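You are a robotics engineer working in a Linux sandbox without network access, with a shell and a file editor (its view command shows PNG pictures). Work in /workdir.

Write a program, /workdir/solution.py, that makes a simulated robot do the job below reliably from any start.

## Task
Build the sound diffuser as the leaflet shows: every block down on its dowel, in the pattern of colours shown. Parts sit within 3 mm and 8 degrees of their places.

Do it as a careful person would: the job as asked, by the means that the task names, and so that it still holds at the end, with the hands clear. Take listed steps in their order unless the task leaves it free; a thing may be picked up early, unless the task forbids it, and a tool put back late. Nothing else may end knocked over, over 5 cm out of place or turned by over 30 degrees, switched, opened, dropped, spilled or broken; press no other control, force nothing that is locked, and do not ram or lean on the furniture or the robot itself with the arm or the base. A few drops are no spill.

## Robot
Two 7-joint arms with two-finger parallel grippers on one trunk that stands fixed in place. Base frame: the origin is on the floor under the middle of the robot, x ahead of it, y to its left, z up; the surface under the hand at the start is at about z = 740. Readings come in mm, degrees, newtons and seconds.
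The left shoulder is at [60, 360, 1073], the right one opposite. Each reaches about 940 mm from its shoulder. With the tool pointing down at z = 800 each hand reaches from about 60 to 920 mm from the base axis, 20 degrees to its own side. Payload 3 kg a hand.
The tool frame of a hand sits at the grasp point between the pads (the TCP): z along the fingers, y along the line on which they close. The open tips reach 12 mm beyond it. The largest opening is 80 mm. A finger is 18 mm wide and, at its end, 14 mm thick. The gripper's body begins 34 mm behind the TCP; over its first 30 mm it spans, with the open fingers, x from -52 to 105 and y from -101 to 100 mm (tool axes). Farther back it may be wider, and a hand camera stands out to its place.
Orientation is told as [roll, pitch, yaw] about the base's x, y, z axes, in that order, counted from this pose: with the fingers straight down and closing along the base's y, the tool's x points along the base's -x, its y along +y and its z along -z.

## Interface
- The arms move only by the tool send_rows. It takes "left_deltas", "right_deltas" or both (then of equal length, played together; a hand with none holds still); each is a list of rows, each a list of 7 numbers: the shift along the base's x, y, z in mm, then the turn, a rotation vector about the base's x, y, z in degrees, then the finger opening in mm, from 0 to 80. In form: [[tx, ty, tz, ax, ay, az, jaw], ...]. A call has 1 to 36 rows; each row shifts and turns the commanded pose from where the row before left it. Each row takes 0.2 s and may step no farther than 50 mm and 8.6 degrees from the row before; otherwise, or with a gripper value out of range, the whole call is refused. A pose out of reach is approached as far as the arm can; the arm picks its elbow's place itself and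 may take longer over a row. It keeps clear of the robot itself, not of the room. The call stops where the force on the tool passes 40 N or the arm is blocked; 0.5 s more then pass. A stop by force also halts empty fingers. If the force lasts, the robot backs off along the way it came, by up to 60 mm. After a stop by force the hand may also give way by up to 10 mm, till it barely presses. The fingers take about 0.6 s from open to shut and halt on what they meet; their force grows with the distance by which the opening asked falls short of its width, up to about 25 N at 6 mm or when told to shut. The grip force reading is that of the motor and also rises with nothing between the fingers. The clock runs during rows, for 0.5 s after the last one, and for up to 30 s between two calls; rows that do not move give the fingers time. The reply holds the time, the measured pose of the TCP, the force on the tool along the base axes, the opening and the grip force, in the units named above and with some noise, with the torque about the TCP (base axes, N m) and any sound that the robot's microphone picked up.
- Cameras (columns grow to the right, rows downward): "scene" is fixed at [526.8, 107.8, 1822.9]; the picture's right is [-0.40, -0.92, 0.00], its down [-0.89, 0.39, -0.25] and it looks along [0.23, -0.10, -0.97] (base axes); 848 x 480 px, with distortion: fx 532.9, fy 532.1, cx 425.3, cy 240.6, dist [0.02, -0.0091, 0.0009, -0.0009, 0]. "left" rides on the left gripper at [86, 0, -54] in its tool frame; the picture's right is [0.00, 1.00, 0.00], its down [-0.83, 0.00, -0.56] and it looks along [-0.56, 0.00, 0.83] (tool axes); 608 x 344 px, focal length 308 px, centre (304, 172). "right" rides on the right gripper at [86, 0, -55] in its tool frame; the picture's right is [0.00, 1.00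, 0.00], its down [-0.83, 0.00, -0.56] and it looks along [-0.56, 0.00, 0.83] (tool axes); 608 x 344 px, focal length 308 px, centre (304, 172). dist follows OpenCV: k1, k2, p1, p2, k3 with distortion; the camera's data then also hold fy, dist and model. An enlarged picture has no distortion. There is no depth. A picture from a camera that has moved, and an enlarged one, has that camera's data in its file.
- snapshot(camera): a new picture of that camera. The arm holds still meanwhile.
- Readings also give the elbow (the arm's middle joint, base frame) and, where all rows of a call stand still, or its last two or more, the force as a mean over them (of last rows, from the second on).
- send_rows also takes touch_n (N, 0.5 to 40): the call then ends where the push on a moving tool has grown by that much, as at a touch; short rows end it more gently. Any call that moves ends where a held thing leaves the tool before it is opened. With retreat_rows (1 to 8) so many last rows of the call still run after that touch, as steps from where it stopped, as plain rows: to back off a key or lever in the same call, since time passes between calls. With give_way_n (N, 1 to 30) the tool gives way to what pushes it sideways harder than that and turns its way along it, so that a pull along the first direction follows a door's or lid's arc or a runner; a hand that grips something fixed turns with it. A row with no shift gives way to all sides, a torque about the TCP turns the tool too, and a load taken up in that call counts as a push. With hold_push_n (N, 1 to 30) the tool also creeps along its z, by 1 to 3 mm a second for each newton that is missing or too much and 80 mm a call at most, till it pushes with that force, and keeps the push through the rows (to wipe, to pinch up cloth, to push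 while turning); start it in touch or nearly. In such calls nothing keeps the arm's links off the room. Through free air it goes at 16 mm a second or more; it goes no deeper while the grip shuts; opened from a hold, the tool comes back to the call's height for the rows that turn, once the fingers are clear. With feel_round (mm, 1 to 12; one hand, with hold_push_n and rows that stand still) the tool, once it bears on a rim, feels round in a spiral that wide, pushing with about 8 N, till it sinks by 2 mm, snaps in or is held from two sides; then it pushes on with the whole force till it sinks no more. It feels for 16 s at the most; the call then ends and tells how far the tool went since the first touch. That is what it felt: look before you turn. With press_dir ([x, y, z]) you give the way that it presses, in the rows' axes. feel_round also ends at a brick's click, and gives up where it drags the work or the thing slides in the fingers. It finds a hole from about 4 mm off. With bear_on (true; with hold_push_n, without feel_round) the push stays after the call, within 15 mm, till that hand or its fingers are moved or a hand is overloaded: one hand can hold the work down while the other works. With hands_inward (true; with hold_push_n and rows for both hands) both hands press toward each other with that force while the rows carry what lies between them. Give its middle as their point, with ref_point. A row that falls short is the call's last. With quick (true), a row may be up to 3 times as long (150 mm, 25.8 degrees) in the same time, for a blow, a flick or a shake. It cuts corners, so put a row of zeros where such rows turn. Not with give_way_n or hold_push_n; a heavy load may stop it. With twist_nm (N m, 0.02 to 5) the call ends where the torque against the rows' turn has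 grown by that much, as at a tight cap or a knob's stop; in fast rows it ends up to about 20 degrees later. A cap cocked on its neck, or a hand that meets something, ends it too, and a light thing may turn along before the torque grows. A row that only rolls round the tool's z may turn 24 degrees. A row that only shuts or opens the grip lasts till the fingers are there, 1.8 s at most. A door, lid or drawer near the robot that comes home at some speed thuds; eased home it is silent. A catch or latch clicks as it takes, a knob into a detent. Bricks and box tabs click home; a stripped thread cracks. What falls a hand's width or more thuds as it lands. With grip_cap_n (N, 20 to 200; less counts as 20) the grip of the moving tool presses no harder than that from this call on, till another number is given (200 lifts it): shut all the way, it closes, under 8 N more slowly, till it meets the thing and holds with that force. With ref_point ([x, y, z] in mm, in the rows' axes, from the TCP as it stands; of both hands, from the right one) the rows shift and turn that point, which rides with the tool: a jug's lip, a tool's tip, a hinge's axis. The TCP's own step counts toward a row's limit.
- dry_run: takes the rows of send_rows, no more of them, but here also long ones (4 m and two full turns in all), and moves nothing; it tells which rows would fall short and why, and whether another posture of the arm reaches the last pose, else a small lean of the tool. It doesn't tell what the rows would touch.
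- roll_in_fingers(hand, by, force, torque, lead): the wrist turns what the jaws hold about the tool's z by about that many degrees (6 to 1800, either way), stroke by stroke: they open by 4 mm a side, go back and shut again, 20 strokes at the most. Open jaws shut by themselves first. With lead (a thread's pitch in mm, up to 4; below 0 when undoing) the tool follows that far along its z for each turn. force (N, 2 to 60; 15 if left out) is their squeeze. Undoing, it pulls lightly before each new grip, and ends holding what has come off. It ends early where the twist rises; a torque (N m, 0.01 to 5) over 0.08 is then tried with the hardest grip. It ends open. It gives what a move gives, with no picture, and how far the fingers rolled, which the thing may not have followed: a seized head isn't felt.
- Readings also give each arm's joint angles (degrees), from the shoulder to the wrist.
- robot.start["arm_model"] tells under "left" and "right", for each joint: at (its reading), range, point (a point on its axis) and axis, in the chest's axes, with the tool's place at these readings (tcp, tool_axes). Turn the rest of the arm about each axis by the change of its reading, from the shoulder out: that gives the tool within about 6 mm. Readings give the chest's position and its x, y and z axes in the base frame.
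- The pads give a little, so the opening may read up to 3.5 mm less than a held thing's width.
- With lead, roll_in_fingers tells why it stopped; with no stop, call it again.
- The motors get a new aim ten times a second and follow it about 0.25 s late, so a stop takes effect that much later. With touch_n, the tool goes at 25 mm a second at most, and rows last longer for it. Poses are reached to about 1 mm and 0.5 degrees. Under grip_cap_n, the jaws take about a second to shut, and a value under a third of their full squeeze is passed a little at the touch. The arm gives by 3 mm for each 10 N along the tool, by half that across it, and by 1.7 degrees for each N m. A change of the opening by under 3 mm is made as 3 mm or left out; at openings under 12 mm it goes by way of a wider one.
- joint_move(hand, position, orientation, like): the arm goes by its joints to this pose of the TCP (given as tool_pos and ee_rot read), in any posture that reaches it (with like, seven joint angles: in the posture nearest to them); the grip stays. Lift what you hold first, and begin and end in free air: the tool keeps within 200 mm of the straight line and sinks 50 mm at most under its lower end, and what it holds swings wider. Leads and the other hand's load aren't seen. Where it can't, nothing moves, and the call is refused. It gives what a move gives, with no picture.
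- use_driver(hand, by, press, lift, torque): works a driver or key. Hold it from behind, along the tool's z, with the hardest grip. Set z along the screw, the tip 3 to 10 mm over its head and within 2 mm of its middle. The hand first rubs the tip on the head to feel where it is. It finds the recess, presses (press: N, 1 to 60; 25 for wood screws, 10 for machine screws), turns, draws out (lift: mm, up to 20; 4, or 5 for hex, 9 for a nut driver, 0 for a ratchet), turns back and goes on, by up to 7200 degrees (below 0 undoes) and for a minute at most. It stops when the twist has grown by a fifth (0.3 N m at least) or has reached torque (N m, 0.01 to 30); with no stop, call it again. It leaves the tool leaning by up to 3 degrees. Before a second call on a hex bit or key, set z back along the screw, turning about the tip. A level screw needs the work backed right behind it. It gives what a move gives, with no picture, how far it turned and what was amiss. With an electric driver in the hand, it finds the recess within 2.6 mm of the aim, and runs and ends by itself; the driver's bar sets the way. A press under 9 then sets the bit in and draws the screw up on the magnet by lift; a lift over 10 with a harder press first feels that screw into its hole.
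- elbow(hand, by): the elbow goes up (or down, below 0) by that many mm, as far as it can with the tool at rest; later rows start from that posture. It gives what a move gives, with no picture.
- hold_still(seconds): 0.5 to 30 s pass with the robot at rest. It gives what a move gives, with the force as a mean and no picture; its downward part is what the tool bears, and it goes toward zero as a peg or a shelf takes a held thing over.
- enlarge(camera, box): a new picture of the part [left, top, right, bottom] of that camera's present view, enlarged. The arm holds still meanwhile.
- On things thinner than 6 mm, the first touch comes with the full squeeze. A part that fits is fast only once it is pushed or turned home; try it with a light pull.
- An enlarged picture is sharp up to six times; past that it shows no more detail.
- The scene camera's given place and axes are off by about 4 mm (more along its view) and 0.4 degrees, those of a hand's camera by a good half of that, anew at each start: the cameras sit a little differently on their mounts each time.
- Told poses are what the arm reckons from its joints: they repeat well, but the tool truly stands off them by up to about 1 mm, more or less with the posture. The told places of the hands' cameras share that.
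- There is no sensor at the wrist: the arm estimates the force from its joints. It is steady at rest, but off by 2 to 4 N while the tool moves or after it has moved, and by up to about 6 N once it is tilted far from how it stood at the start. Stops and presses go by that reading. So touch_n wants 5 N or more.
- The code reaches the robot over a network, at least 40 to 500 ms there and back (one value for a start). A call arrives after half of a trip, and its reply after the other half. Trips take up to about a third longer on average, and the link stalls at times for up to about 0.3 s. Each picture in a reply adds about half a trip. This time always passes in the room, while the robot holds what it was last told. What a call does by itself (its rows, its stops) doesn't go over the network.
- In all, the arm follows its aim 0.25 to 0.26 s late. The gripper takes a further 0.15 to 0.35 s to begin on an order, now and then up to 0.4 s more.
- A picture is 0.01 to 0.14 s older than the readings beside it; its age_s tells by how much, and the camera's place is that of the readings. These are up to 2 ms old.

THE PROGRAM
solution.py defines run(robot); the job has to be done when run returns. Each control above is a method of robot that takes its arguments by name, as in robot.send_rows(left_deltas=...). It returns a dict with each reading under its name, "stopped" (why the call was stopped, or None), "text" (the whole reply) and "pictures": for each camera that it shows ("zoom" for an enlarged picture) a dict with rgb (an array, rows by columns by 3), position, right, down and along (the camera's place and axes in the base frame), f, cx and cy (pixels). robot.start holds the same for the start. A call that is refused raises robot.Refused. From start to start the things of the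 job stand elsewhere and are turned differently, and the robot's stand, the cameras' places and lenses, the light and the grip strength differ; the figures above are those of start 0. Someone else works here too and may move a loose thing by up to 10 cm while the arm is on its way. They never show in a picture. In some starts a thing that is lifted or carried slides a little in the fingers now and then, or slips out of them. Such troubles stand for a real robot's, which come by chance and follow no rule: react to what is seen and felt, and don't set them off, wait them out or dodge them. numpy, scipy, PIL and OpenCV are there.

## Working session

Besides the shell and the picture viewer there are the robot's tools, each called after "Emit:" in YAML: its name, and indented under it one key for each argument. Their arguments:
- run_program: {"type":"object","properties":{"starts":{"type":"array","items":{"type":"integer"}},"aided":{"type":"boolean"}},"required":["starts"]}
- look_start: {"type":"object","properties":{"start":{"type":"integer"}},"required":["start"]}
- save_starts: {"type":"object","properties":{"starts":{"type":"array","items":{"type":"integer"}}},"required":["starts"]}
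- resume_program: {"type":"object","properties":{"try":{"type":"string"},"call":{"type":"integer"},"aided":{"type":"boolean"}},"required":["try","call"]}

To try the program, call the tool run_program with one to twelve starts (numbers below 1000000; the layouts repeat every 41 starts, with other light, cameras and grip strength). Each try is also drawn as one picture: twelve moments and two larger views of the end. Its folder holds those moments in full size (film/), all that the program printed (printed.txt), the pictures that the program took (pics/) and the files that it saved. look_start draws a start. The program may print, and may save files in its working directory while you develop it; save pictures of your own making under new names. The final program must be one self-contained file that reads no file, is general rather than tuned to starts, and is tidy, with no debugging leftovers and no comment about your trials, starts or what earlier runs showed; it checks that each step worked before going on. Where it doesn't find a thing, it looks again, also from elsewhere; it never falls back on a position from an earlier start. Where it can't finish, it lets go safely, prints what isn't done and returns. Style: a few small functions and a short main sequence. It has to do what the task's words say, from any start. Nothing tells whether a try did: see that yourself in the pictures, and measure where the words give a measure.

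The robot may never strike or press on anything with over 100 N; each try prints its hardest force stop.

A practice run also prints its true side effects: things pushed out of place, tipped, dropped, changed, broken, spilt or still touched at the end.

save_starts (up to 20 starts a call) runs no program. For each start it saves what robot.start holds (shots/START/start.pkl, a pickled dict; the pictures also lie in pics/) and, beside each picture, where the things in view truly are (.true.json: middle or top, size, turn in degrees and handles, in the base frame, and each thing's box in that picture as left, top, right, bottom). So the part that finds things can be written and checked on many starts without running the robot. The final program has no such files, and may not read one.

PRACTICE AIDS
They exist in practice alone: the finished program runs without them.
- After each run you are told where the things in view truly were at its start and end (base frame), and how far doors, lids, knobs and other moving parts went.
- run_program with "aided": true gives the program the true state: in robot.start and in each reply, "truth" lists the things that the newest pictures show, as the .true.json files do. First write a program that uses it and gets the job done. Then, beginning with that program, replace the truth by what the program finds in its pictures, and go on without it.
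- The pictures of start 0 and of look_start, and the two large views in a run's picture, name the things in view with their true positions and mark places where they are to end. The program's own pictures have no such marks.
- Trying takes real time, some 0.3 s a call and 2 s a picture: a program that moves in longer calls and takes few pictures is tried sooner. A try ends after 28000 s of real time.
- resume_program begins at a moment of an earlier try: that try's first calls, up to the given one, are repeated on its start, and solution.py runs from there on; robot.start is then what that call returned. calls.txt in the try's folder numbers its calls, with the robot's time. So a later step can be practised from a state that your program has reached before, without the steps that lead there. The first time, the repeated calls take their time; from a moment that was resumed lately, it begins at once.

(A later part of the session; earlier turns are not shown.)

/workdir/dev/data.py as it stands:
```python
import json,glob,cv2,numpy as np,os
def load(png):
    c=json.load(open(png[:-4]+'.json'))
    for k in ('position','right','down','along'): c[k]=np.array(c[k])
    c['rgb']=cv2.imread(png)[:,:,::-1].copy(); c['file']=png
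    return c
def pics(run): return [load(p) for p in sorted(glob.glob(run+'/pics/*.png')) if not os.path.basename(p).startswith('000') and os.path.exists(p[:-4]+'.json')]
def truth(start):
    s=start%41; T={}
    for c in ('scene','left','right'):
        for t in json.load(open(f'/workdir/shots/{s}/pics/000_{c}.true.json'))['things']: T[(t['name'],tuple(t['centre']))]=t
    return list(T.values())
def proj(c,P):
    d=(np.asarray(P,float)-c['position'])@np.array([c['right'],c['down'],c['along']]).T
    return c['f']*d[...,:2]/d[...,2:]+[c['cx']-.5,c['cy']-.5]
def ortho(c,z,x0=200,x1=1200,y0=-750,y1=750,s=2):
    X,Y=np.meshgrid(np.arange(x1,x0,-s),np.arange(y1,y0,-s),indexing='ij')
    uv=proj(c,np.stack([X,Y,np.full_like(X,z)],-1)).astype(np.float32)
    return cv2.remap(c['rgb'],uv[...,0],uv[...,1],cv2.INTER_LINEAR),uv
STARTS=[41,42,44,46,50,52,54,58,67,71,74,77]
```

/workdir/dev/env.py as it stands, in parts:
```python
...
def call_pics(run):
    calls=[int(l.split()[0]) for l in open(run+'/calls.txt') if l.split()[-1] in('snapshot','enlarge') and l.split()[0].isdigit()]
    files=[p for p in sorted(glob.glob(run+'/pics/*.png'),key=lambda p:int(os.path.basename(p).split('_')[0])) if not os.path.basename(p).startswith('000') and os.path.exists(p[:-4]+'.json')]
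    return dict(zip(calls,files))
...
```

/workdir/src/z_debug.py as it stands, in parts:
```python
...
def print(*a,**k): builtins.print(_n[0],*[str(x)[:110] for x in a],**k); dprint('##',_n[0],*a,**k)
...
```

```bash
cd /workdir && grep -n "" runs/014_start3/log.txt | sed -n 1,400p | cut -c1-230 | awk 'NR>=75' | head -200
```

```text
75:   fit 135 orange [-1.23 -2.32 -2.3   0.    0.   -1.86] 1.00
76:  mv 136 l t273 [760.3 468.8 837.4   0.2  -0.1  -8.7] err [0.3 0.3 0.4] F [0.5, -0.6, 0.1] w 49.7  
77:   fit 137 orange [-0.07  0.08 -1.16  0.    0.   -0.35] 1.00
78:  mv 138 l t276 [760.1 469.  797.1  -0.2   0.2  -9.2] err [0.2 0.4 0.1] F [0.0, -0.4, -0.6] w 49.7  
79:   fit 141 orange [-0.68  0.34 -0.17  0.1  -0.66  0.1 ] 0.92
80:   fit 141 floor [-0.31  1.59 -0.4  -0.38 -0.3  -0.29] 0.87
81:   fit 144 orange [ 0.01 -0.03 -0.01  0.12  0.08  0.  ] 0.81
82:   fit 144 floor [-0.49 -0.   -0.41 -0.43  0.11 -0.12] 0.93
83:  mv 146 l t291 [662.6 139.3 804.2  -0.2  -0.2 -23.1] err [ 0.5 -0.4  2.4] F [3.2, -0.4, 3.7] w 39.6  
84:PLAN 148 left orange [773. 397. 776.] -> (1, 4) [608. 118. 783.] lean 0>0 grip [ 0.  18.5] 0>0 score 13.8 wall 286
85:   fit 150 orange [-0.48 -0.85 -2.59  0.    0.    0.9 ] 1.00
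86:  mv 151 l t300 [772.9 395.2 834.2   0.   -0.2  15.9] err [ 0.2 -0.5  0.2] F [-0.2, -1.2, -1.2] w 50.4  
87:   fit 152 orange [-0.49 -0.11 -1.37  0.    0.   -0.25] 1.00
88:  mv 153 l t303 [772.3 395.4 793.7   0.   -0.2  15.9] err [ 0.1 -0.2 -0.3] F [-0.6, 0.2, -0.5] w 50.4  
89:   fit 156 orange [-0.64 -0.17 -0.06 -0.11 -0.74 -0.14] 0.83
90:   fit 156 floor [ 1.61 -0.99 -0.28  0.11  0.23 -0.02] 0.90
91:   fit 159 orange [-0.02 -0.01 -0.36 -0.13 -0.42 -0.08] 0.85
92:   fit 159 floor [-0.13  0.1  -0.47  0.03  0.06  0.03] 0.90
93:  mv 161 l t321 [ 608.7  117.1  800.8    0.5    0.3 -112.3] err [-0.  -1.2  2.8] F [-0.6, -3.0, 5.3] w 39.6  
94:PLAN 163 right orange [ 782. -225.  776.] -> (1, 0) [545. -33. 783.] lean 0>0 grip [ 0.  18.5] 0>0 score 12.2 wall 286
95:   fit 166 orange [ 0.41 -0.65 -1.38  0.    0.   -1.32] 1.00
96:  mv 167 r t335 [ 782.5 -224.9  834.1    0.4    0.    -5.5] err [-0.1  0.3  0.1] F [0.4, -1.5, -0.3] w 50.4  
97:   fit 168 orange [-0.25 -0.01 -0.22  0.    0.   -0.05] 1.00
98:  mv 169 r t338 [ 782.5 -225.8  794.5   -0.2    0.1   -5.8] err [ 0.2 -0.6  0.5] F [0.8, -0.6, 0.7] w 50.4  
99:   fit 172 orange [-0.01 -0.62  0.48 -0.42 -0.39  0.15] 0.90
100:   fit 172 floor [-0.02 -0.39  0.18  0.29  0.11  0.31] 0.91
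101:   fit 175 orange [-0.04 -0.03  0.07 -0.03 -0.02 -0.14] 0.99
102:   fit 175 floor [-0.31  0.51  0.33  0.25 -0.03  0.06] 0.86
103:  mv 177 r t358 [545.9 -34.2 801.8   0.3   0.3 158. ] err [-0.  -0.6  3.1] F [1.0, -0.7, 1.3] w 39.6 stopped in row 27 (right hand): the force on the tool changed by as mu 
104:PLAN 179 right orange [ 826. -167.  776.] -> (0, 3) [555.  96. 783.] lean 0>0 grip [ 0.  21.5] 12>12 score 9.8 wall 286
105:   fit 181 orange [ 0.36 -0.77 -0.46  0.    0.    0.17] 0.99
106:  mv 182 r t370 [ 825.9 -166.8  837.2    0.2  -12.    -7.8] err [-0.2  0.5  0.2] F [0.7, 1.1, -0.7] w 50.4  
107:   fit 183 orange [-0.19 -0.17  0.32  0.    0.    0.13] 0.98
108:  mv 184 r t373 [ 825.3 -167.5  797.    -0.1  -12.4   -7.2] err [-0.6 -0.   0. ] F [0.9, -0.3, -0.2] w 50.4  
109:   fit 187 orange [-0.16 -0.2   0.57  0.07 -0.77  0.29] 0.98
110:   fit 187 floor [-0.36 -0.86  0.59 -0.35 -0.13 -0.13] 0.88
111:   fit 190 orange [-0.09 -0.05 -0.08  0.09 -0.27 -0.15] 0.90
112:   fit 190 floor [-0.   -0.04  0.69 -0.35  0.02  0.02] 0.84
113:  mv 192 r t390 [555.3  96.3 804.6  -0.9 -11.4  67.3] err [0.3 0.5 4. ] F [0.2, -1.5, 1.9] w 39.6 stopped in row 28 (right hand): the force on the tool changed by as mu 
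114:PLAN 194 left blue [731. 283. 788.] -> (2, 3) [631.  65. 795.] lean 0>0 grip [ 0. 31.] 0>0 score 13.9 wall 286
115:   fit 197 blue [-0.48  1.06 -1.32  0.    0.   -0.6 ] 0.98
116:  mv 198 l t402 [730.6 284.  859.4   0.3   0.  -56.6] err [0.1 0.1 0.4] F [1.2, -0.2, -0.5] w 50.4  
117:   fit 199 blue [-0.16 -0.09 -1.14  0.    0.    0.2 ] 0.99
118:  mv 200 l t405 [729.3 283.8 818.6  -0.2  -0.  -56.5] err [-1.  -0.1 -0.4] F [1.6, -0.2, -0.9] w 50.4  
119:   fit 203 blue [ 0.83 -0.43 -1.6   0.11 -1.    0.1 ] 0.94
120:   fit 203 floor [ 1.45  0.48 -0.35  0.26  0.   -0.42] 0.89
121:   fit 206 blue [-0.05  0.02  0.07 -0.13  0.02  0.  ] 0.91
122:   fit 206 floor [-0.14  0.27 -0.43  0.01  0.01  0.08] 0.95
123:  mv 208 l t422 [ 631.3   65.   825.8    0.     0.2 -112.7] err [-0.4 -1.2  1.7] F [-1.2, -4.4, 1.8] w 39.6  
124:PLAN 210 right blue [ 722. -348.  788.] -> (1, 2) [578.  44. 795.] lean 0>0 grip [ 0. 31.] 0>0 score 13.6 wall 286
125:   fit 213 blue [ 0.1  -0.56 -0.66  0.    0.    0.77] 0.99
126:  mv 214 r t433 [ 721.3 -348.4  859.1    0.4   -0.2   -3.4] err [-0.3  0.1  0.1] F [0.7, -0.2, -0.6] w 50.4  
127:   fit 215 blue [-0.18 -0.14 -0.21  0.    0.   -0.15] 0.98
128:  mv 216 r t436 [ 721.4 -348.8  818.4    0.     0.2   -3.4] err [-0.1 -0.1 -0.6] F [0.6, 0.5, 0.6] w 50.4  
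129:   fit 219 blue [ 0.1  -0.23  0.25  0.03 -0.05 -0.02] 0.95
130:   fit 219 floor [-1.24 -0.83  0.6   0.16 -0.09  0.36] 0.86
131:   fit 222 blue [-0.01  0.03 -0.07  0.01 -0.01  0.1 ] 0.84
132:   fit 222 floor [ 0.26  0.07  0.27  0.09 -0.07  0.01] 0.85
133:  mv 224 r t453 [578.5  43.1 855.4   0.1   0.   67.5] err [ 0.5  1.1 33.1] F [0.6, 0.4, 1.7] w 39.6 stopped in row 26 (right hand): the force on the tool changed by as mu 
134:  mv 225 r t470 [578.1  38.7 853.5  -0.9  -0.5  70. ] err [0. 0. 0.] F [2.7, -1.1, 7.0] w 39.6  ['the right tool went since the first touch: [-0.3, -4.2, -1.8]']
135:  mv 226 r t472 [577.4  39.  853.5  -0.6  -0.3  69.9] err [-0.7  0.3 31.2] F [2.2, -0.8, 2.8] w 39.6 stopped in row 4 (right hand): the force on the tool changed by as muc 
136:   fit 228 blue [ 0.11  0.06  0.39  0.57 -3.63  0.09] 0.88
137:   fit 228 floor [-0.54 -0.26  0.72  0.01 -0.08 -0.02] 0.87
138:  mv 231 r t484 [578.1  41.  825.3  -0.4   3.8  67.5] err [ 0.1 -0.1  3.2] F [-0.7, -0.6, 3.4] w 39.6  
139:PLAN 233 left blue [836. 455. 788.] -> (0, 0) [509. -19. 795.] lean 0>0 grip [-6. 31.] 0>0 score 11.4 wall 286
140:   fit 236 blue [-2.29 -1.23 -1.26  0.    0.    2.1 ] 0.91
141:  mv 237 l t495 [827.5 455.7 858.7   0.1   0.1 -13.5] err [-0.3  0.1 -0.3] F [0.7, -1.4, -0.6] w 49.7  
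142:   fit 238 blue [-0.54 -0.09 -0.98  0.    0.   -0.16] 0.82
143:  mv 239 l t498 [827.3 455.8 818.7   0.1   0.1 -13.5] err [ 0.   0.2 -0.3] F [-0.5, -1.4, 0.0] w 49.7  
144:   fit 242 blue [-0.21 -0.28 -0.56  0.1  -0.31 -0.15] 0.98
145:   fit 242 floor [-0.35  0.75 -0.42 -0.15  0.01 -0.3 ] 0.93
146:   fit 245 blue [ 0.55 -0.15 -0.79  0.06  0.07  0.02] 0.96
147:   fit 245 floor [-0.38  0.   -0.48 -0.06  0.01  0.06] 0.90
148:  mv 247 l t516 [501.6 -16.8 826.1   0.1  -0.4 -22.5] err [ 0.3 -0.5  2.5] F [2.8, 1.1, 3.8] w 39.6  
149:PLAN 249 right blue [ 886. -203.  788.] -> (1, 5) [625. 155. 795.] lean 0>0 grip [ 0. 34.] 24>24 score 5.6 wall 286
150:   fit 252 blue [-0.19 -0.49  0.36  0.    0.   -0.5 ] 0.94
151:  mv 253 r t528 [ 886.4 -204.   862.7   -0.1  -23.8   29.9] err [ 0.6 -0.2  0.7] F [1.4, 0.9, 0.8] w 49.7  
152:   fit 254 blue [0.17 0.3  0.51 0.   0.   0.01] 0.87
153:  mv 255 r t531 [ 885.8 -204.   821.8    0.   -24.3   29.8] err [-0.2 -0.5 -0.2] F [-0.2, -0.4, 2.0] w 49.7  
154:   fit 258 blue [-0.38 -0.43  0.5   0.03 -0.55  0.22] 0.99
155:   fit 258 floor [ 0.48 -0.48 -0.07  0.01 -0.03  0.26] 0.95
156:   fit 261 blue [ 0.09  0.02  0.05 -0.06  0.15  0.02] 0.98
157:   fit 261 floor [-0.07  0.48  0.29 -0.1   0.3  -0.33] 0.65
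158:  mv 263 r t545 [625.  156.2 882.6  -0.1 -23.8 -22.5] err [ 0.1  0.2 57.1] F [1.3, -1.3, -0.5] w 39.6 stopped in row 7 (right hand): the force on the tool changed by as muc 
159:  mv 264 r t566 [625.  151.8 828.6   0.3 -22.7 -21.5] err [0. 0. 0.] F [-5.3, 4.4, 6.2] w 39.6  ['the right tool went since the first touch: [-0.4, -4.4, -0.3]']
160:  mv 265 r t567 [625.  151.9 828.6   0.2 -22.8 -21.5] err [0.  0.1 3.1] F [-5.6, 2.0, 11.3] w 39.6  
161:  mv 267 r t570 [628.3 147.9 855.3  -0.1 -23.3 -21.4] err [ 3.  -3.6 -8.3] F [0.0, -0.1, -1.3] w 44.6  
162:## 267 Setback: the right arm fell short.
163:br 0.92 [ 868 -366]; br 0.85 [868 387]; br 0.88 [ 784 -374]; br 0.69 [859 302]; 
164:STRAY 300 blue [621. 156. 815.] 6 bl 0.60 [624 153]; (array([ 624.,  153.,  793.,   -1.,    1., -113.]), 'lean 1', 'hole 0.00 -0.95') 1s
165:
166:SURVEY 300 4 14
167:PULL [584.47  57.29 740.01  -0.21   0.1   67.3 ] [0 0 0] []
168:PLAN 300 right brown [ 784. -374.  800.] -> (1, 1) [560.   0. 808.] lean 0>0 grip [ 0.  43.5] 0>0 score 13.7 wall 286
169:   fit 303 brown [ 0.18  0.43 -0.23  0.    0.    0.17] 1.00
170:  mv 304 r t640 [ 783.9 -374.2  884.6   -0.1    0.    61.7] err [-0.1 -0.4  0.6] F [-0.2, -1.6, -0.5] w 49.7  
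171:   fit 305 brown [-0.18  0.07 -0.01  0.    0.   -0.05] 1.00
172:  mv 306 r t643 [ 784.1 -373.6  843.7   -0.1    0.    61.2] err [ 0.3  0.1 -0.3] F [0.1, -1.2, 0.5] w 49.7  
173:   fit 309 brown [-0.3  -0.4   0.32  0.36 -0.    0.07] 0.95
174:   fit 309 floor [ 0.71 -0.16  0.23  0.16 -0.18  0.08] 0.89
175:   fit 312 brown [-0.03  0.   -0.01 -0.1  -0.03 -0.04] 0.96
176:   fit 312 floor [ 0.12 -0.08  0.52  0.06 -0.12  0.02] 0.91
177:  mv 314 r t662 [561.2   1.1 850.5  -0.3  -0.1  67.2] err [-0.  -0.1  3.2] F [-0.4, -0.4, 0.4] w 39.6 stopped in row 36 (right hand): the force on the tool changed by as mu 
178:PLAN 316 left brown [859. 302. 800.] -> (0, 4) [571. 131. 808.] lean 0>0 grip [ 0.  43.5] 12>12 score 11.8 wall 286
179:   fit 319 brown [-1.61 -0.5  -0.97  0.    0.    2.63] 0.86
180:  mv 320 l t673 [857.5 300.6 884.7  -0.1 -12.1  -5.4] err [ 0.2 -0.5  0.7] F [0.2, -0.1, 0.5] w 49.7  
181:   fit 321 brown [ 0.02 -0.05 -1.04  0.    0.    0.04] 0.90
182:  mv 322 l t676 [857.6 301.3 844.2  -0.1 -12.1  -5.4] err [0.3 0.3 0.2] F [0.2, -0.3, 0.2] w 49.7  
183:   fit 325 brown [ 0.14  0.11 -0.23  0.1  -0.12 -0.13] 0.94
184:   fit 325 floor [ 0.7   0.93 -0.55  0.02  0.1  -0.57] 0.91
185:   fit 328 brown [-0.18  0.08 -0.02 -0.07 -0.14  0.04] 0.92
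186:   fit 328 floor [ 0.11 -0.15 -0.47 -0.01  0.13 -0.03] 0.89
187:  mv 330 l t694 [ 571.5  131.6  880.6    0.2  -11.6 -113.3] err [ 0.4 -0.3 32.5] F [0.0, 0.5, -1.8] w 39.6 stopped in row 26 (left hand): the force on the tool changed by as muc 
188:  mv 331 l t711 [ 571.9  131.3  879.2    0.7  -12.  -110.4] err [0. 0. 0.] F [0.0, -4.5, 7.2] w 39.6  ['the left tool went since the first touch: [0.2, 0.4, -1.5]']
189:  mv 332 l t712 [ 571.   131.8  879.1    0.6  -11.6 -109.6] err [-0.9  0.5 31. ] F [1.4, -1.9, 0.2] w 39.6 stopped in row 3 (left hand): the force on the tool changed by as much 
190:   fit 334 brown [-0.14 -0.02  0.2  -0.39  5.4   0.44] 0.88
191:   fit 334 floor [ 0.07  0.2  -0.51  0.07 -0.04  0.01] 0.88
192:  mv 336 l t722 [ 571.3  131.   880.5    0.4  -17.2 -113.2] err [ 0.4 -0.7 32.5] F [0.6, -0.3, -0.2] w 39.6 stopped in row 27 (left hand): the force on the tool changed by as muc 
193:  mv 337 l t739 [ 571.5  127.9  878.8    0.2  -16.7 -110.9] err [0. 0. 0.] F [-0.8, 0.0, 5.0] w 39.6  ['the left tool went since the first touch: [0.8, -3.2, -1.7]']
194:  mv 338 l t740 [ 571.5  127.8  879.     0.1  -17.1 -110.9] err [ 0.  -0.1 31. ] F [-0.9, -0.5, 0.6] w 39.6 stopped in row 3 (left hand): the force on the tool changed by as much 
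195:   fit 340 brown [ 0.02 -0.01  0.32  0.15  4.02 -0.12] 0.91
196:   fit 340 floor [-0.17 -0.27 -0.9   0.23  0.01 -0.18] 0.89
197:  mv 342 l t749 [ 571.9  130.5  880.4   -0.1  -21.3 -113.6] err [ 0.2 -0.7 32.7] F [0.1, -0.4, -0.7] w 39.6 stopped in row 25 (left hand): the force on the tool changed by as muc 
198:  mv 343 l t766 [ 571.5  130.1  878.4    0.4  -21.1 -112.4] err [0. 0. 0.] F [0.4, -2.4, 7.9] w 39.6  ['the left tool went since the first touch: [-0.6, 0.1, -1.8]']
199:  mv 344 l t768 [ 571.6  129.9  878.6    0.3  -21.2 -111.2] err [ 0.1 -0.2 30.9] F [0.2, 0.3, 0.5] w 39.6 stopped in row 3 (left hand): the force on the tool changed by as much 
200:   fit 346 brown [-0.15 -0.01 -0.07 -0.02  5.14  0.1 ] 0.90
201:   fit 346 floor [-0.16  0.67 -0.81  0.04  0.1  -0.22] 0.88
202:  mv 348 l t777 [ 571.5  131.4  880.5    0.   -26.6 -113.9] err [ 0.  -0.  32.7] F [-0.2, -0.7, -1.2] w 39.6 stopped in row 27 (left hand): the force on the tool changed by as muc 
203:  mv 349 l t794 [ 573.   129.5  878.2    0.1  -26.1 -112.5] err [0. 0. 0.] F [0.9, 0.0, 3.8] w 39.6  ['the left tool went since the first touch: [1.6, -1.6, -1.8]']
204:  mv 350 l t795 [ 573.4  129.4  878.5   -0.2  -26.5 -112.3] err [ 0.4 -0.1 30.7] F [-0.4, -0.3, -1.1] w 39.6 stopped in row 3 (left hand): the force on the tool changed by as much 
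205:   fit 353 brown [-4.73  0.4   0.83  0.27  2.56 -0.17] 0.19
206:  mv 354 l t808 [859.4 302.2 859.8  -0.4 -12.1  -7.8] err [0.2 0.5 0.7] F [-0.4, 0.2, 0.2] w 39.6  
207:  mv 355 l t811 [859.7 301.5 844.    0.3 -11.9  -7.9] err [ 0.5 -0.2  2.9] F [-0.1, -1.3, 3.4] w 39.6  
208:## 357 Setback: a brown block would not go down on its dowel.
209:br 0.91 [ 868 -366]; br 0.78 [869 387]; 
210:STRAY 381 brown [837. 309. 752.] 10 br 0.62 [826 306]; (array([826., 306., 800.,   0.,  -0.,  -9.]), 'lean 0', 'hole 0.00 -0.88') 2s
211:
212:SURVEY 381 3 15
213:PULL [584.35  57.48 740.     0.37   0.1   67.21] [0 0 0] []
214:PLAN 381 left brown [826. 306. 800.] -> (0, 4) [571. 130. 808.] lean 0>0 grip [ 0.  43.5] 0>0 score 13.6 wall 286
215:   fit 383 brown [-0.54  0.18 -1.31  0.    0.    1.31] 0.97
216:  mv 384 l t870 [825.1 305.7 883.4  -0.3   0.   -7.7] err [-0.2 -0.2 -0.6] F [-0.1, 0.2, -1.9] w 49.7  
217:   fit 385 brown [-0.06  0.13 -0.82  0.    0.   -0.06] 0.95
218:  mv 386 l t873 [825.5 306.8 843.8   0.4   0.1  -7.7] err [ 0.2  0.7 -0.2] F [1.0, 0.4, 0.8] w 49.7  
219:   fit 389 brown [ 0.36  0.49 -1.85 -0.19 -0.6  -0.21] 0.91
220:   fit 389 floor [ 1.49  0.45 -0.16 -0.22 -0.19 -0.38] 0.87
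221:   fit 392 brown [ 0.07 -0.03  0.06  0.1   0.08  0.05] 0.93
222:   fit 392 floor [-0.07 -0.01 -0.05 -0.13 -0.03  0.08] 0.87
223:  mv 394 l t891 [ 571.5  131.5  880.8    0.7    0.7 -112.8] err [ 0.6 -0.4 31. ] F [0.1, 0.6, 0.3] w 39.6 stopped in row 27 (left hand): the force on the tool changed by as muc 
224:  mv 395 l t908 [ 570.4  128.2  878.4    1.2    1.  -109.2] err [0. 0. 0.] F [3.0, -1.0, 3.6] w 39.6  ['the left tool went since the first touch: [-1.1, -2.8, -2.1]']
225:  mv 396 l t909 [ 570.2  128.   878.6    0.8    0.8 -109.1] err [-0.2 -0.2 28.8] F [1.1, -1.9, 1.2] w 39.6 stopped in row 3 (left hand): the force on the tool changed by as much 
226:   fit 398 brown [-0.32  0.04  0.86  0.04  6.28  0.23] 0.90
227:   fit 398 floor [-0.11 -0.16 -0.26  0.08  0.1  -0.12] 0.92
228:  mv 400 l t919 [ 571.5  130.8  880.3    0.4   -5.6 -113.3] err [ 0.3 -0.8 31.5] F [-0.2, -0.8, -0.6] w 39.6 stopped in row 28 (left hand): the force on the tool changed by as muc 
229:  mv 401 l t936 [ 575.1  132.7  879.2   -0.5   -5.1 -111.7] err [0. 0. 0.] F [-5.7, 4.4, 7.1] w 39.6  ['the left tool went since the first touch: [3.6, 1.6, -1.2]']
230:  mv 402 l t937 [ 575.   131.3  879.2   -0.3   -5.1 -111.8] err [-0.1 -1.4 30.4] F [-3.8, 1.0, 1.9] w 39.6 stopped in row 3 (left hand): the force on the tool changed by as much 
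231:   fit 404 brown [0.28 0.02 1.09 0.18 4.89 0.06] 0.88
232:   fit 404 floor [ 0.07 -0.12 -0.46  0.06  0.05 -0.  ] 0.93
233:  mv 406 l t947 [ 572.3  131.3  880.     0.2  -10.3 -113.2] err [ 0.8 -0.4 32.4] F [0.6, -1.0, -0.8] w 39.6 stopped in row 27 (left hand): the force on the tool changed by as muc 
234:  mv 407 l t964 [ 574.   130.2  878.8    0.   -10.4 -110.1] err [0. 0. 0.] F [-2.3, 0.7, 6.6] w 39.6  ['the left tool went since the first touch: [2.1, -1.3, -1.4]']
235:  mv 408 l t965 [ 573.5  129.4  878.9   -0.1  -10.1 -110.2] err [-0.5 -0.8 31.3] F [-0.8, -0.8, 0.4] w 39.6 stopped in row 4 (left hand): the force on the tool changed by as much 
236:   fit 410 brown [-0.41  0.02  0.2  -0.09  4.58 -0.02] 0.94
237:   fit 410 floor [ 0.05 -0.   -0.54 -0.03 -0.03 -0.05] 0.90
238:  mv 412 l t975 [ 572.2  131.2  879.9    0.4  -15.1 -113.6] err [ 0.9 -0.1 32.4] F [0.2, 0.0, -1.1] w 39.6 stopped in row 27 (left hand): the force on the tool changed by as muc 
239:  mv 413 l t992 [ 575.1  127.3  878.2   -0.9  -14.2 -110.3] err [0. 0. 0.] F [-5.5, 5.6, 4.7] w 39.6  ['the left tool went since the first touch: [2.8, -3.5, -1.6]']
240:  mv 414 l t993 [ 575.   126.3  878.1   -0.8  -14.4 -110.3] err [-0.1 -1.  30.6] F [-2.8, 0.1, 0.6] w 39.6 stopped in row 3 (left hand): the force on the tool changed by as much 
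241:   fit 417 brown [-7.9   0.28 -0.07  0.19  1.39 -0.04] 0.12
242:  mv 418 l t1006 [825.9 306.2 859.5   0.4   0.1  -9.1] err [-0.2 -0.1  0.6] F [0.4, -1.2, -1.6] w 39.6  
243:  mv 419 l t1008 [826.2 306.4 843.2   0.4   0.1  -8.6] err [0.1 0.1 2.3] F [-0.1, 0.5, 1.8] w 39.6  
244:## 421 Setback: a brown block would not go down on its dowel.
245:br 0.97 [ 868 -366]; br 0.87 [870 388]; 
246:STRAY 443 brown [873. 300. 752.] 9 br 0.84 [861 301]; (array([ 861.,  301.,  770.,  166.,  -85., -174.]), 'lean 95', 'hole 0.00 -0.17') 2s
247:
248:SURVEY 443 3 15
249:PLAN 443 left brown [870. 388. 800.] -> None [438. 213. 792.] lean 0>0 grip [ 0.  43.5] 12>12 score 14.2 wall 286
250:   fit 445 brown [-2.67 -0.28 -1.01  0.    0.   -0.54] 0.87
251:  mv 446 l t1063 [867.4 388.  885.    0.1 -12.3 -30.3] err [0.2 0.4 1. ] F [0.2, 0.2, -0.5] w 49.7  
252:   fit 447 brown [-0.22 -0.17 -0.97  0.    0.   -0.08] 0.83
253:  mv 448 l t1066 [866.6 387.9 843.6   0.1 -12.3 -30.3] err [-0.4  0.4 -0.4] F [0.2, -0.8, -0.4] w 49.7  
254:   fit 451 brown [ 0.55  0.03 -0.59  0.18 -0.17 -0.1 ] 0.99
255:  mv 452 l t1079 [437.9 214.2 851.1  -0.1 -12.2 -89.9] err [-0.2 -0.1 -0.1] F [1.5, -0.7, -1.3] w 39.6  
256:  mv 453 l t1081 [438.  214.4 835.7  -0.  -12.2 -89.9] err [-0.1  0.1  2.5] F [0.5, -0.8, -1.0] w 39.6 stopped in row 9 (left hand): the force on the tool changed by as much 
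257:PLAN 455 left brown [861. 301. 770.] -> None [396.  87. 792.] lean 95>0 grip [12.  0.] 35>60 score 3.3 wall 285
258:   fit 457 brown [ 0.2   0.5  -2.92  0.    0.    0.5 ] 0.86
259:  mv 458 l t1094 [859.8 299.2 821.9   1.3 -34.8  -7.1] err [-0.5 -0.9  0.4] F [-0.4, -0.8, 2.1] w 49.7  
260:   fit 459 brown [-1.08 -0.28 -1.29  0.    0.   -0.86] 0.55
261:  mv 460 l t1097 [859.  301.5 781.7   1.8 -35.   -8.8] err [-0.4  0.9  0.2] F [-0.5, -1.5, 2.4] w 49.7  
262:   fit 464 brown [ 0.95  0.26 -0.08  0.2   2.81 -0.19] 0.83
263:  mv 465 l t1113 [ 384.1   86.6  809.5    1.5   56.8 -179.9] err [0.1 0.1 0.7] F [-1.0, -1.0, 2.8] w 39.6  
264:  mv 466 l t1116 [383.6  86.  794.3   0.8  57.  179.3] err [-0.4 -0.5  3.5] F [-3.0, -0.4, 4.4] w 39.6 stopped in row 9 (left hand): the force on the tool changed by as much 
265:
266:STRAY 480 brown [396.   87.  792.5] 6 br 0.68 [395  85]; (array([395.,  85., 791., 180.,   0.,  90.]), 'lean 180', 'hole 2.76 0.00') 2s
267:PLAN 480 right brown [395.  85. 791.] -> None [ 438. -249.  760.] lean 180>90 grip [  0.  -43.5] 42>48 score -22.5 wall 285
268:   fit 483 brown [ 0.96  0.76  1.69  0.    0.   -0.9 ] 1.00
269:  mv 484 r t1146 [395.7  85.8 874.3  -0.6 -42.2  89.3] err [-0.3 -0.3 -0.2] F [-0.2, 0.8, 0.4] w 49.7  
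270:   fit 485 brown [ 0.39  0.17  2.23  0.    0.   -1.1 ] 0.96
271:  mv 486 r t1148 [396.5  86.1 834.2  -0.1 -41.8  87.9] err [-0.  -0.2 -0.3] F [-0.4, 0.1, 0.3] w 49.7  
272:   fit 489 brown [-0.57 -0.36  0.46  0.26 -0.03 -0.36] 0.93
273:  mv 490 r t1164 [ 470.2 -221.1  774.4   -0.1   48.4   40.6] err [-0.6 -0.  -0. ] F [0.9, -0.5, -1.1] w 40.0  
274:  mv 491 r t1167 [ 471.6 -220.9  759.4   -0.5   48.3   39.7] err [0.8 0.2 3. ] F [-1.8, -0.1, 4.7] w 40.0  
```

```bash
cd /workdir && grep -n "" runs/014_start3/log.txt | sed -n 275,400p | cut -c1-200 | grep -v "fit" ; ls runs/014_start3 | grep -v "^view_\|^fit_" ; cat runs/014_start3/printed.txt | head -40
```

```text
275:
276:STRAY 505 brown [ 438. -249.  760.] 6 br 0.98 [ 440 -247]; (array([ 440., -247.,  760., -104.,   90.,  116.]), 'lean 90', 'hole 0.09 -0.07') 2s
277:PLAN 505 right brown [ 440. -247.  760.] -> None [ 480. -291.  792.] lean 90>0 grip [ 6.  43.5] 30>60 score 6.6 wall 285
279:  mv 508 r t1197 [ 406.7 -276.6  805.9    0.5  -30.3   39.8] err [ 0.3 -0.8 -0.2] F [0.3, 0.4, -0.6] w 50.0  
281:  mv 510 r t1200 [ 406.6 -274.7  766.2    0.4  -29.8   39.8] err [-0.4  0.1  0.1] F [0.0, -0.2, -1.3] w 50.0  
283:  mv 514 r t1214 [ 479.8 -285.1  850.2    0.3   60.1   89.9] err [-0.1 -0.2 -0.2] F [1.6, -1.7, -2.6] w 39.6  
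284:  mv 515 r t1216 [ 479.9 -284.8  835.7    0.2   60.1   89.9] err [0.  0.1 3.3] F [1.0, -1.6, -1.8] w 39.6 stopped in row 9 (right hand): the force on the tool changed by as muc 
285:
286:STRAY 529 brown [ 480.  -291.   792.5] 6 br 0.87 [ 480 -291]; (array([ 480., -291.,  793.,    0.,    0.,   -0.]), 'lean 0', 'hole 0.00 -0.84') 2s
287:PLAN 529 left brown [438. 213. 792.] -> (0, 4) [571. 131. 808.] lean 0>0 grip [ 0.  43.5] 0>0 score 16.9 wall 285
289:  mv 533 l t1247 [437.8 213.2 876.2  -0.3   0.2  -0.3] err [0.6 0.2 0.2] F [-0.2, -1.3, -1.0] w 49.7  
291:  mv 535 l t1250 [437.2 212.5 835.6   0.1  -0.1   0.2] err [-0.1 -0.3 -0.4] F [1.0, -0.4, -0.6] w 49.7  
296:  mv 543 l t1265 [ 572.5  131.5  905.6   -0.1    0.8 -113.2] err [ 0.9 -0.2 56.2] F [0.4, -1.7, -0.4] w 39.6 stopped in row 17 (left hand): the force on the tool changed by as muc 
297:  mv 544 l t1274 [ 569.6  133.   880.2   -0.3    1.  -113.5] err [0. 0. 0.] F [0.0, -2.0, 0.2] w 39.6 stopped in row 1 (left hand): it sank and bears again, or is held from ['the left tool went si
298:  mv 545 l t1276 [ 569.7  132.3  879.8   -0.2    1.1 -113.5] err [ 0.1 -0.7 30.4] F [0.1, -1.7, 0.7] w 39.6 stopped in row 4 (left hand): the force on the tool changed by as much 
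301:  mv 549 l t1285 [ 572.3  130.7  880.4   -0.3   -0.3 -113. ] err [ 0.3 -1.  30.9] F [0.6, -1.0, 0.0] w 39.6 stopped in row 27 (left hand): the force on the tool changed by as muc 
302:  mv 550 l t1302 [ 572.5  127.2  878.4    0.     0.3 -109.3] err [0. 0. 0.] F [2.0, 0.6, 5.9] w 39.6  ['the left tool went since the first touch: [0.6, -3.6, -1.7]']
303:  mv 551 l t1304 [ 572.4  127.   878.7   -0.2   -0.1 -109.3] err [-0.1 -0.2 29.2] F [0.2, -0.9, 1.6] w 39.6 stopped in row 3 (left hand): the force on the tool changed by as much 
308:  mv 558 l t1314 [ 572.6  131.8  905.3    0.3   -4.7 -113.1] err [ 0.6  0.3 56.7] F [-0.3, -1.0, -1.6] w 39.6 stopped in row 15 (left hand): the force on the tool changed by as muc 
309:  mv 559 l t1323 [ 569.6  133.7  880.    -0.1   -4.1 -113. ] err [0. 0. 0.] F [0.6, 0.1, 0.3] w 39.6 stopped in row 1 (left hand): it sank and bears again, or is held from ['the left tool went sin
310:  mv 560 l t1324 [ 570.   133.2  880.3   -0.1   -4.1 -113. ] err [ 0.4 -0.5 31.7] F [0.7, 0.1, 0.7] w 39.6 stopped in row 4 (left hand): the force on the tool changed by as much 
312:  mv 564 l t1337 [437.1 212.9 850.8  -0.1  -5.6   0.2] err [-0.7 -0.2 -0.3] F [1.2, -0.8, -0.4] w 39.6  
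313:  mv 565 l t1339 [437.9 213.5 835.7  -0.1  -5.6   0.2] err [0.1 0.4 2.6] F [0.5, -0.5, -1.6] w 39.6 stopped in row 9 (left hand): the force on the tool changed by as much 
314:## 567 Setback: a brown block would not go down on its dowel.
315:br 0.87 [ 868 -366]; br 0.76 [ 479 -291]; 
316:STRAY 599 brown [441. 201. 806.] 6 br 0.66 [438 213]; (array([438., 213., 791.,   0.,  -0.,   1.]), 'lean 0', 'hole 0.00 -0.69') 2s
317:
318:SURVEY 599 3 15
319:PULL [584.92  57.59 740.     0.23  -0.08  67.1 ] [0 0 0] []
320:PLAN 599 left brown [438. 213. 792.] -> (2, 4) [647.  98. 807.] lean 0>0 grip [ 0.  43.5] 0>0 score 20.2 wall 285
322:  mv 602 l t1406 [437.8 214.9 876.4  -0.1   0.1 -89.7] err [-0.4  0.5  0.4] F [1.0, -0.3, -0.9] w 49.7  
324:  mv 604 l t1409 [438.  214.  835.3  -0.1   0.1 -89.7] err [-0.2 -0.3 -0.7] F [0.1, -0.3, -0.8] w 49.7  
329:  mv 612 l t1423 [ 647.8   97.9  904.4   -0.4    0.4 -112.8] err [ 0.1 -1.6 55.6] F [1.3, -0.6, -1.6] w 39.6 stopped in row 17 (left hand): the force on the tool changed by as muc 
330:  mv 613 l t1444 [ 645.3   99.6  850.1    0.5    0.6 -112.5] err [0. 0. 0.] F [1.9, -2.0, 5.9] w 39.6  ['the left tool went since the first touch: [-2.4, 1.2, -0.3]']
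331:  mv 614 l t1445 [ 645.2   99.7  850.1    0.5    0.6 -112.5] err [-0.1  0.1  1.3] F [2.1, -2.0, 7.1] w 39.6  
332:  mv 616 l t1448 [ 643.9  100.3  879.6    0.1    0.8 -112.5] err [-1.5  0.6 -5.5] F [0.3, -1.0, -1.0] w 44.6  
333:PLAN 616 right brown [ 480. -291.  792.] -> (0, 2) [539.  56. 808.] lean 0>0 grip [ 0.  43.5] 0>0 score 13.5 wall 285
335:  mv 620 r t1457 [ 479.5 -289.9  876.2   -0.2    0.2   89.9] err [-0.3  0.2  0.2] F [1.4, -0.6, -1.0] w 49.7  
337:  mv 622 r t1460 [ 480.  -290.   835.5    0.1   -0.2   89.9] err [ 0.2 -0.  -0.5] F [0.8, 0.3, -0.2] w 49.7  
342:  mv 630 r t1476 [539.7  55.2 905.7  -0.3   0.  157.4] err [ 1.  -0.1 57.6] F [1.3, 0.3, -0.8] w 39.6 stopped in row 26 (right hand): the force on the tool changed by as mu 
343:  mv 631 r t1493 [539.9  57.4 905.2  -0.7  -0.1 158.4] err [0. 0. 0.] F [0.9, -1.2, 7.9] w 39.6  ['the right tool went since the first touch: [0.2, 2.0, -0.4]']
344:  mv 632 r t1494 [539.4  57.  905.3  -0.7  -0.3 158.1] err [-0.5 -0.4 57.2] F [0.6, 0.6, 0.6] w 39.6 stopped in row 3 (right hand): the force on the tool changed by as muc 
347:  mv 636 r t1504 [539.1  54.8 905.1  -0.6  -0.2 157.2] err [ 0.9 -0.1 57.4] F [0.2, 0.6, -0.2] w 39.6 stopped in row 26 (right hand): the force on the tool changed by as mu 
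348:  mv 637 r t1516 [542.9  53.1 851.   -0.4  -2.8 157.8] err [0. 0. 0.] F [0.0, 0.5, 0.5] w 39.6 stopped in row 1 (right hand): it sank and bears again, or is held fro ['the right tool went since th
349:  mv 638 r t1517 [542.9  53.3 850.9  -0.4  -2.7 157.8] err [0.  0.2 3.2] F [-1.9, -0.9, 6.2] w 39.6  
350:PLAN 640 right brown [ 868. -367.  800.] -> (0, 4) [570. 131. 808.] lean 0>0 grip [ 0.  43.5] 12>12 score 10.7 wall 285
352:  mv 643 r t1528 [ 867.4 -366.4  884.5    0.   -12.2  -17.2] err [0.4 0.6 0.5] F [-1.0, 0.4, -1.7] w 49.7  
354:  mv 645 r t1531 [ 866.5 -367.7  844.4    0.3  -11.7  -16.7] err [-0.5 -0.6  0.4] F [1.5, 0.4, -2.2] w 49.7  
359:  mv 654 r t1553 [570.5 130.2 851.1  -0.2 -11.8  67.2] err [-0.2  0.2  2.4] F [1.7, 0.1, 1.5] w 39.6  
360:## 657 wall 285 cpu 102
calls.txt
end.pkl
film
film.png
log.txt
pics
printed.txt
solution.py
spots_0287_blue.pkl
spots_0376_brown.pkl
spots_0440_brown.pkl
spots_0586_brown.pkl
stray_0300.pkl
stray_0381.pkl
stray_0443.pkl
stray_0480.pkl
stray_0505.pkl
stray_0529.pkl
stray_0599.pkl
267 Setback: the right arm fell short.
357 Setback: a brown block would not go down on its dowel.
421 Setback: a brown block would not go down on its dowel.
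567 Setback: a brown block would not go down on its dowel.
657 wall 285 cpu 102
```

```bash
cd /workdir && cat dev/env.py dev/t_held.py; python3 - <<'E'
import pickle
f,p,b=pickle.load(open('runs/014_start3/end.pkl','rb'))
for r in range(3): print([p[(r,c)] for c in range(6)])
print(f)
E
```

```text
import glob,sys,pickle,time
sys.path.insert(0,'/workdir/dev')
exec(compile(''.join(open(f).read() for f in sorted(glob.glob('/workdir/src/[a-y]_*.py'))),'/workdir/dev/_all.py','exec'))
open('/workdir/dev/_all.py','w').write(''.join(open(f).read() for f in sorted(glob.glob('/workdir/src/[a-y]_*.py'))))
from data import load,pics,truth
np.set_printoptions(precision=2,suppress=True,linewidth=200)
def mount_of(s,side):
    d=pickle.load(open(f'/workdir/shots/{s}/start.pkl','rb'))
    return inv(pose(d[side+'_tool_pos'],d[side+'_ee_rot']))@camera_pose(d['pictures'][side]),d['pictures'][side]
def draw(view,p,col=(0,255,0),k=2,im=None,gamma=.7):
    if im is None: im=cv2.resize((255*(view.rgb[:,:,::-1]/255)**gamma).astype(np.uint8),None,fx=k,fy=k,interpolation=cv2.INTER_CUBIC)
    for u in view.project(p): cv2.circle(im,tuple(np.round((u+.5)*k*8-4).astype(int).tolist()),8,col,-1,cv2.LINE_AA,3)
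    return im
import re,os
def run_mount(run,side):
    c=load(f'{run}/pics/000_{side}.png'); return c
def start_hand(run,side):
    s=int(run.rsplit('start',1)[1])
    return None
def views_of(run,n=6):
    """views of a recorded run, the hand pose guessed from the nominal mount"""
    nominal=pose((-85.68,0,54.31),(145.78,0,90)); P=pics(run); out=[]; fix={}; grey={}
    for c in P[:n]:
        side='left' if 'left' in c['file'] else 'right'
        if side not in fix:
            fix[side]=true_mount(c,nominal); grey[side]=table_grey(c['rgb'])
        hand=camera_pose(c)@inv(nominal); out.append(View(c,hand@fix[side],hand,80,grey[side])); out[-1].pic=c
    return out
RUNS=sorted(glob.glob('/workdir/runs/009_*'))
def start_of(run): return int(run.rsplit('start',1)[1])
def call_pics(run):
    calls=[int(l.split()[0]) for l in open(run+'/calls.txt') if l.split()[-1] in('snapshot','enlarge') and l.split()[0].isdigit()]
    files=[p for p in sorted(glob.glob(run+'/pics/*.png'),key=lambda p:int(os.path.basename(p).split('_')[0])) if not os.path.basename(p).startswith('000') and os.path.exists(p[:-4]+'.json')]
    return dict(zip(calls,files))
_cp={}
def load_view(run,n):
    if run not in _cp: _cp[run]=call_pics(run)
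    matrix,hand,opening,grey=pickle.load(open(f'{run}/view_{n:04d}.pkl','rb'))
    c=load(_cp[run][n]); f=c['f']
    lens=np.array([[f,0,c['cx']-.5],[0,f,c['cy']-.5],[0,0,1]]); cam=inv(np.vstack([inv(lens)@matrix,[0,0,0,1]]))
    v=View(c,cam,hand,opening,grey); v.pic=c; v.cam=cam; v.opening=opening; v.n=n
    return v
def boxes(bs): return [Box(*b) for b in bs]
def load_fit(run,n,kind):
    parts,at,doubt,others,reach=pickle.load(open(f'{run}/fit_{n:04d}_{kind}.pkl','rb'))
    return load_view(run,n),boxes(parts),at,doubt,boxes(others),reach
def six(m): return np.r_[m[:3,3], angles_of(m)]
exec(open('/workdir/dev/env.py').read())
run=sys.argv[1]; ims=[]
for n,kind in zip(sys.argv[2::2],sys.argv[3::2]):
    v,parts,at,doubt,others,reach=load_fit(run,int(n),kind)
    r,s=fit([v],parts,at,doubt,others,reach)
    print(n,six(inv(at)@r),s)
    p,_=visible_outline(v,moved(parts,at),others); im=draw(v,p,(0,0,255),k=2)
    p,_=visible_outline(v,moved(parts,r),others); im=draw(v,p,(0,255,0),k=2,im=im)
    c=v.project(moved(parts,r)[0].centre)*2; x=int(np.clip(c[0]-300,0,1216-600)); ims.append(im[:,x:x+600])
cv2.imwrite('/workdir/view/a.png',np.hstack(ims))
['blue', 'cream', 'brown', 'orange', 'brown', 'cream']
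['orange', 'brown', 'blue', 'cream', 'orange', 'blue']
['cream', 'orange', 'cream', 'blue', 'brown', 'orange']
[[ 3.84964354e-01 -9.22931403e-01  2.66502852e-04  5.85103584e+02]
 [ 9.22919828e-01  3.84958045e-01 -5.12779207e-03  5.78280823e+01]
 [ 4.63000792e-03  2.21997793e-03  9.99986817e-01  7.40000000e+02]
 [ 0.00000000e+00  0.00000000e+00  0.00000000e+00  1.00000000e+00]]
```

```bash
cd /workdir && python3 - <<'E'
exec(open('/workdir/dev/env.py').read())
run='runs/014_start3'
cp=call_pics(run)
z=[f for f in cp.values() if 'zoom' in f]
print(z)
ims=[cv2.imread(z[0])]
print(ims[0].shape)
a=[cv2.resize(cv2.imread(cp[n]),None,fx=2,fy=2,interpolation=cv2.INTER_CUBIC)[:,300:916] for n in (325,328)]
top=np.hstack(a)
zz=cv2.resize(ims[0],(616,int(616*ims[0].shape[0]/ims[0].shape[1])))
zz=np.pad(zz,((0,0),(0,616),(0,0)))
cv2.imwrite('view/a.png',np.vstack([top,zz]))
E
```

```text
['runs/014_start3/pics/032_zoom.png']
(344, 608, 3)
```

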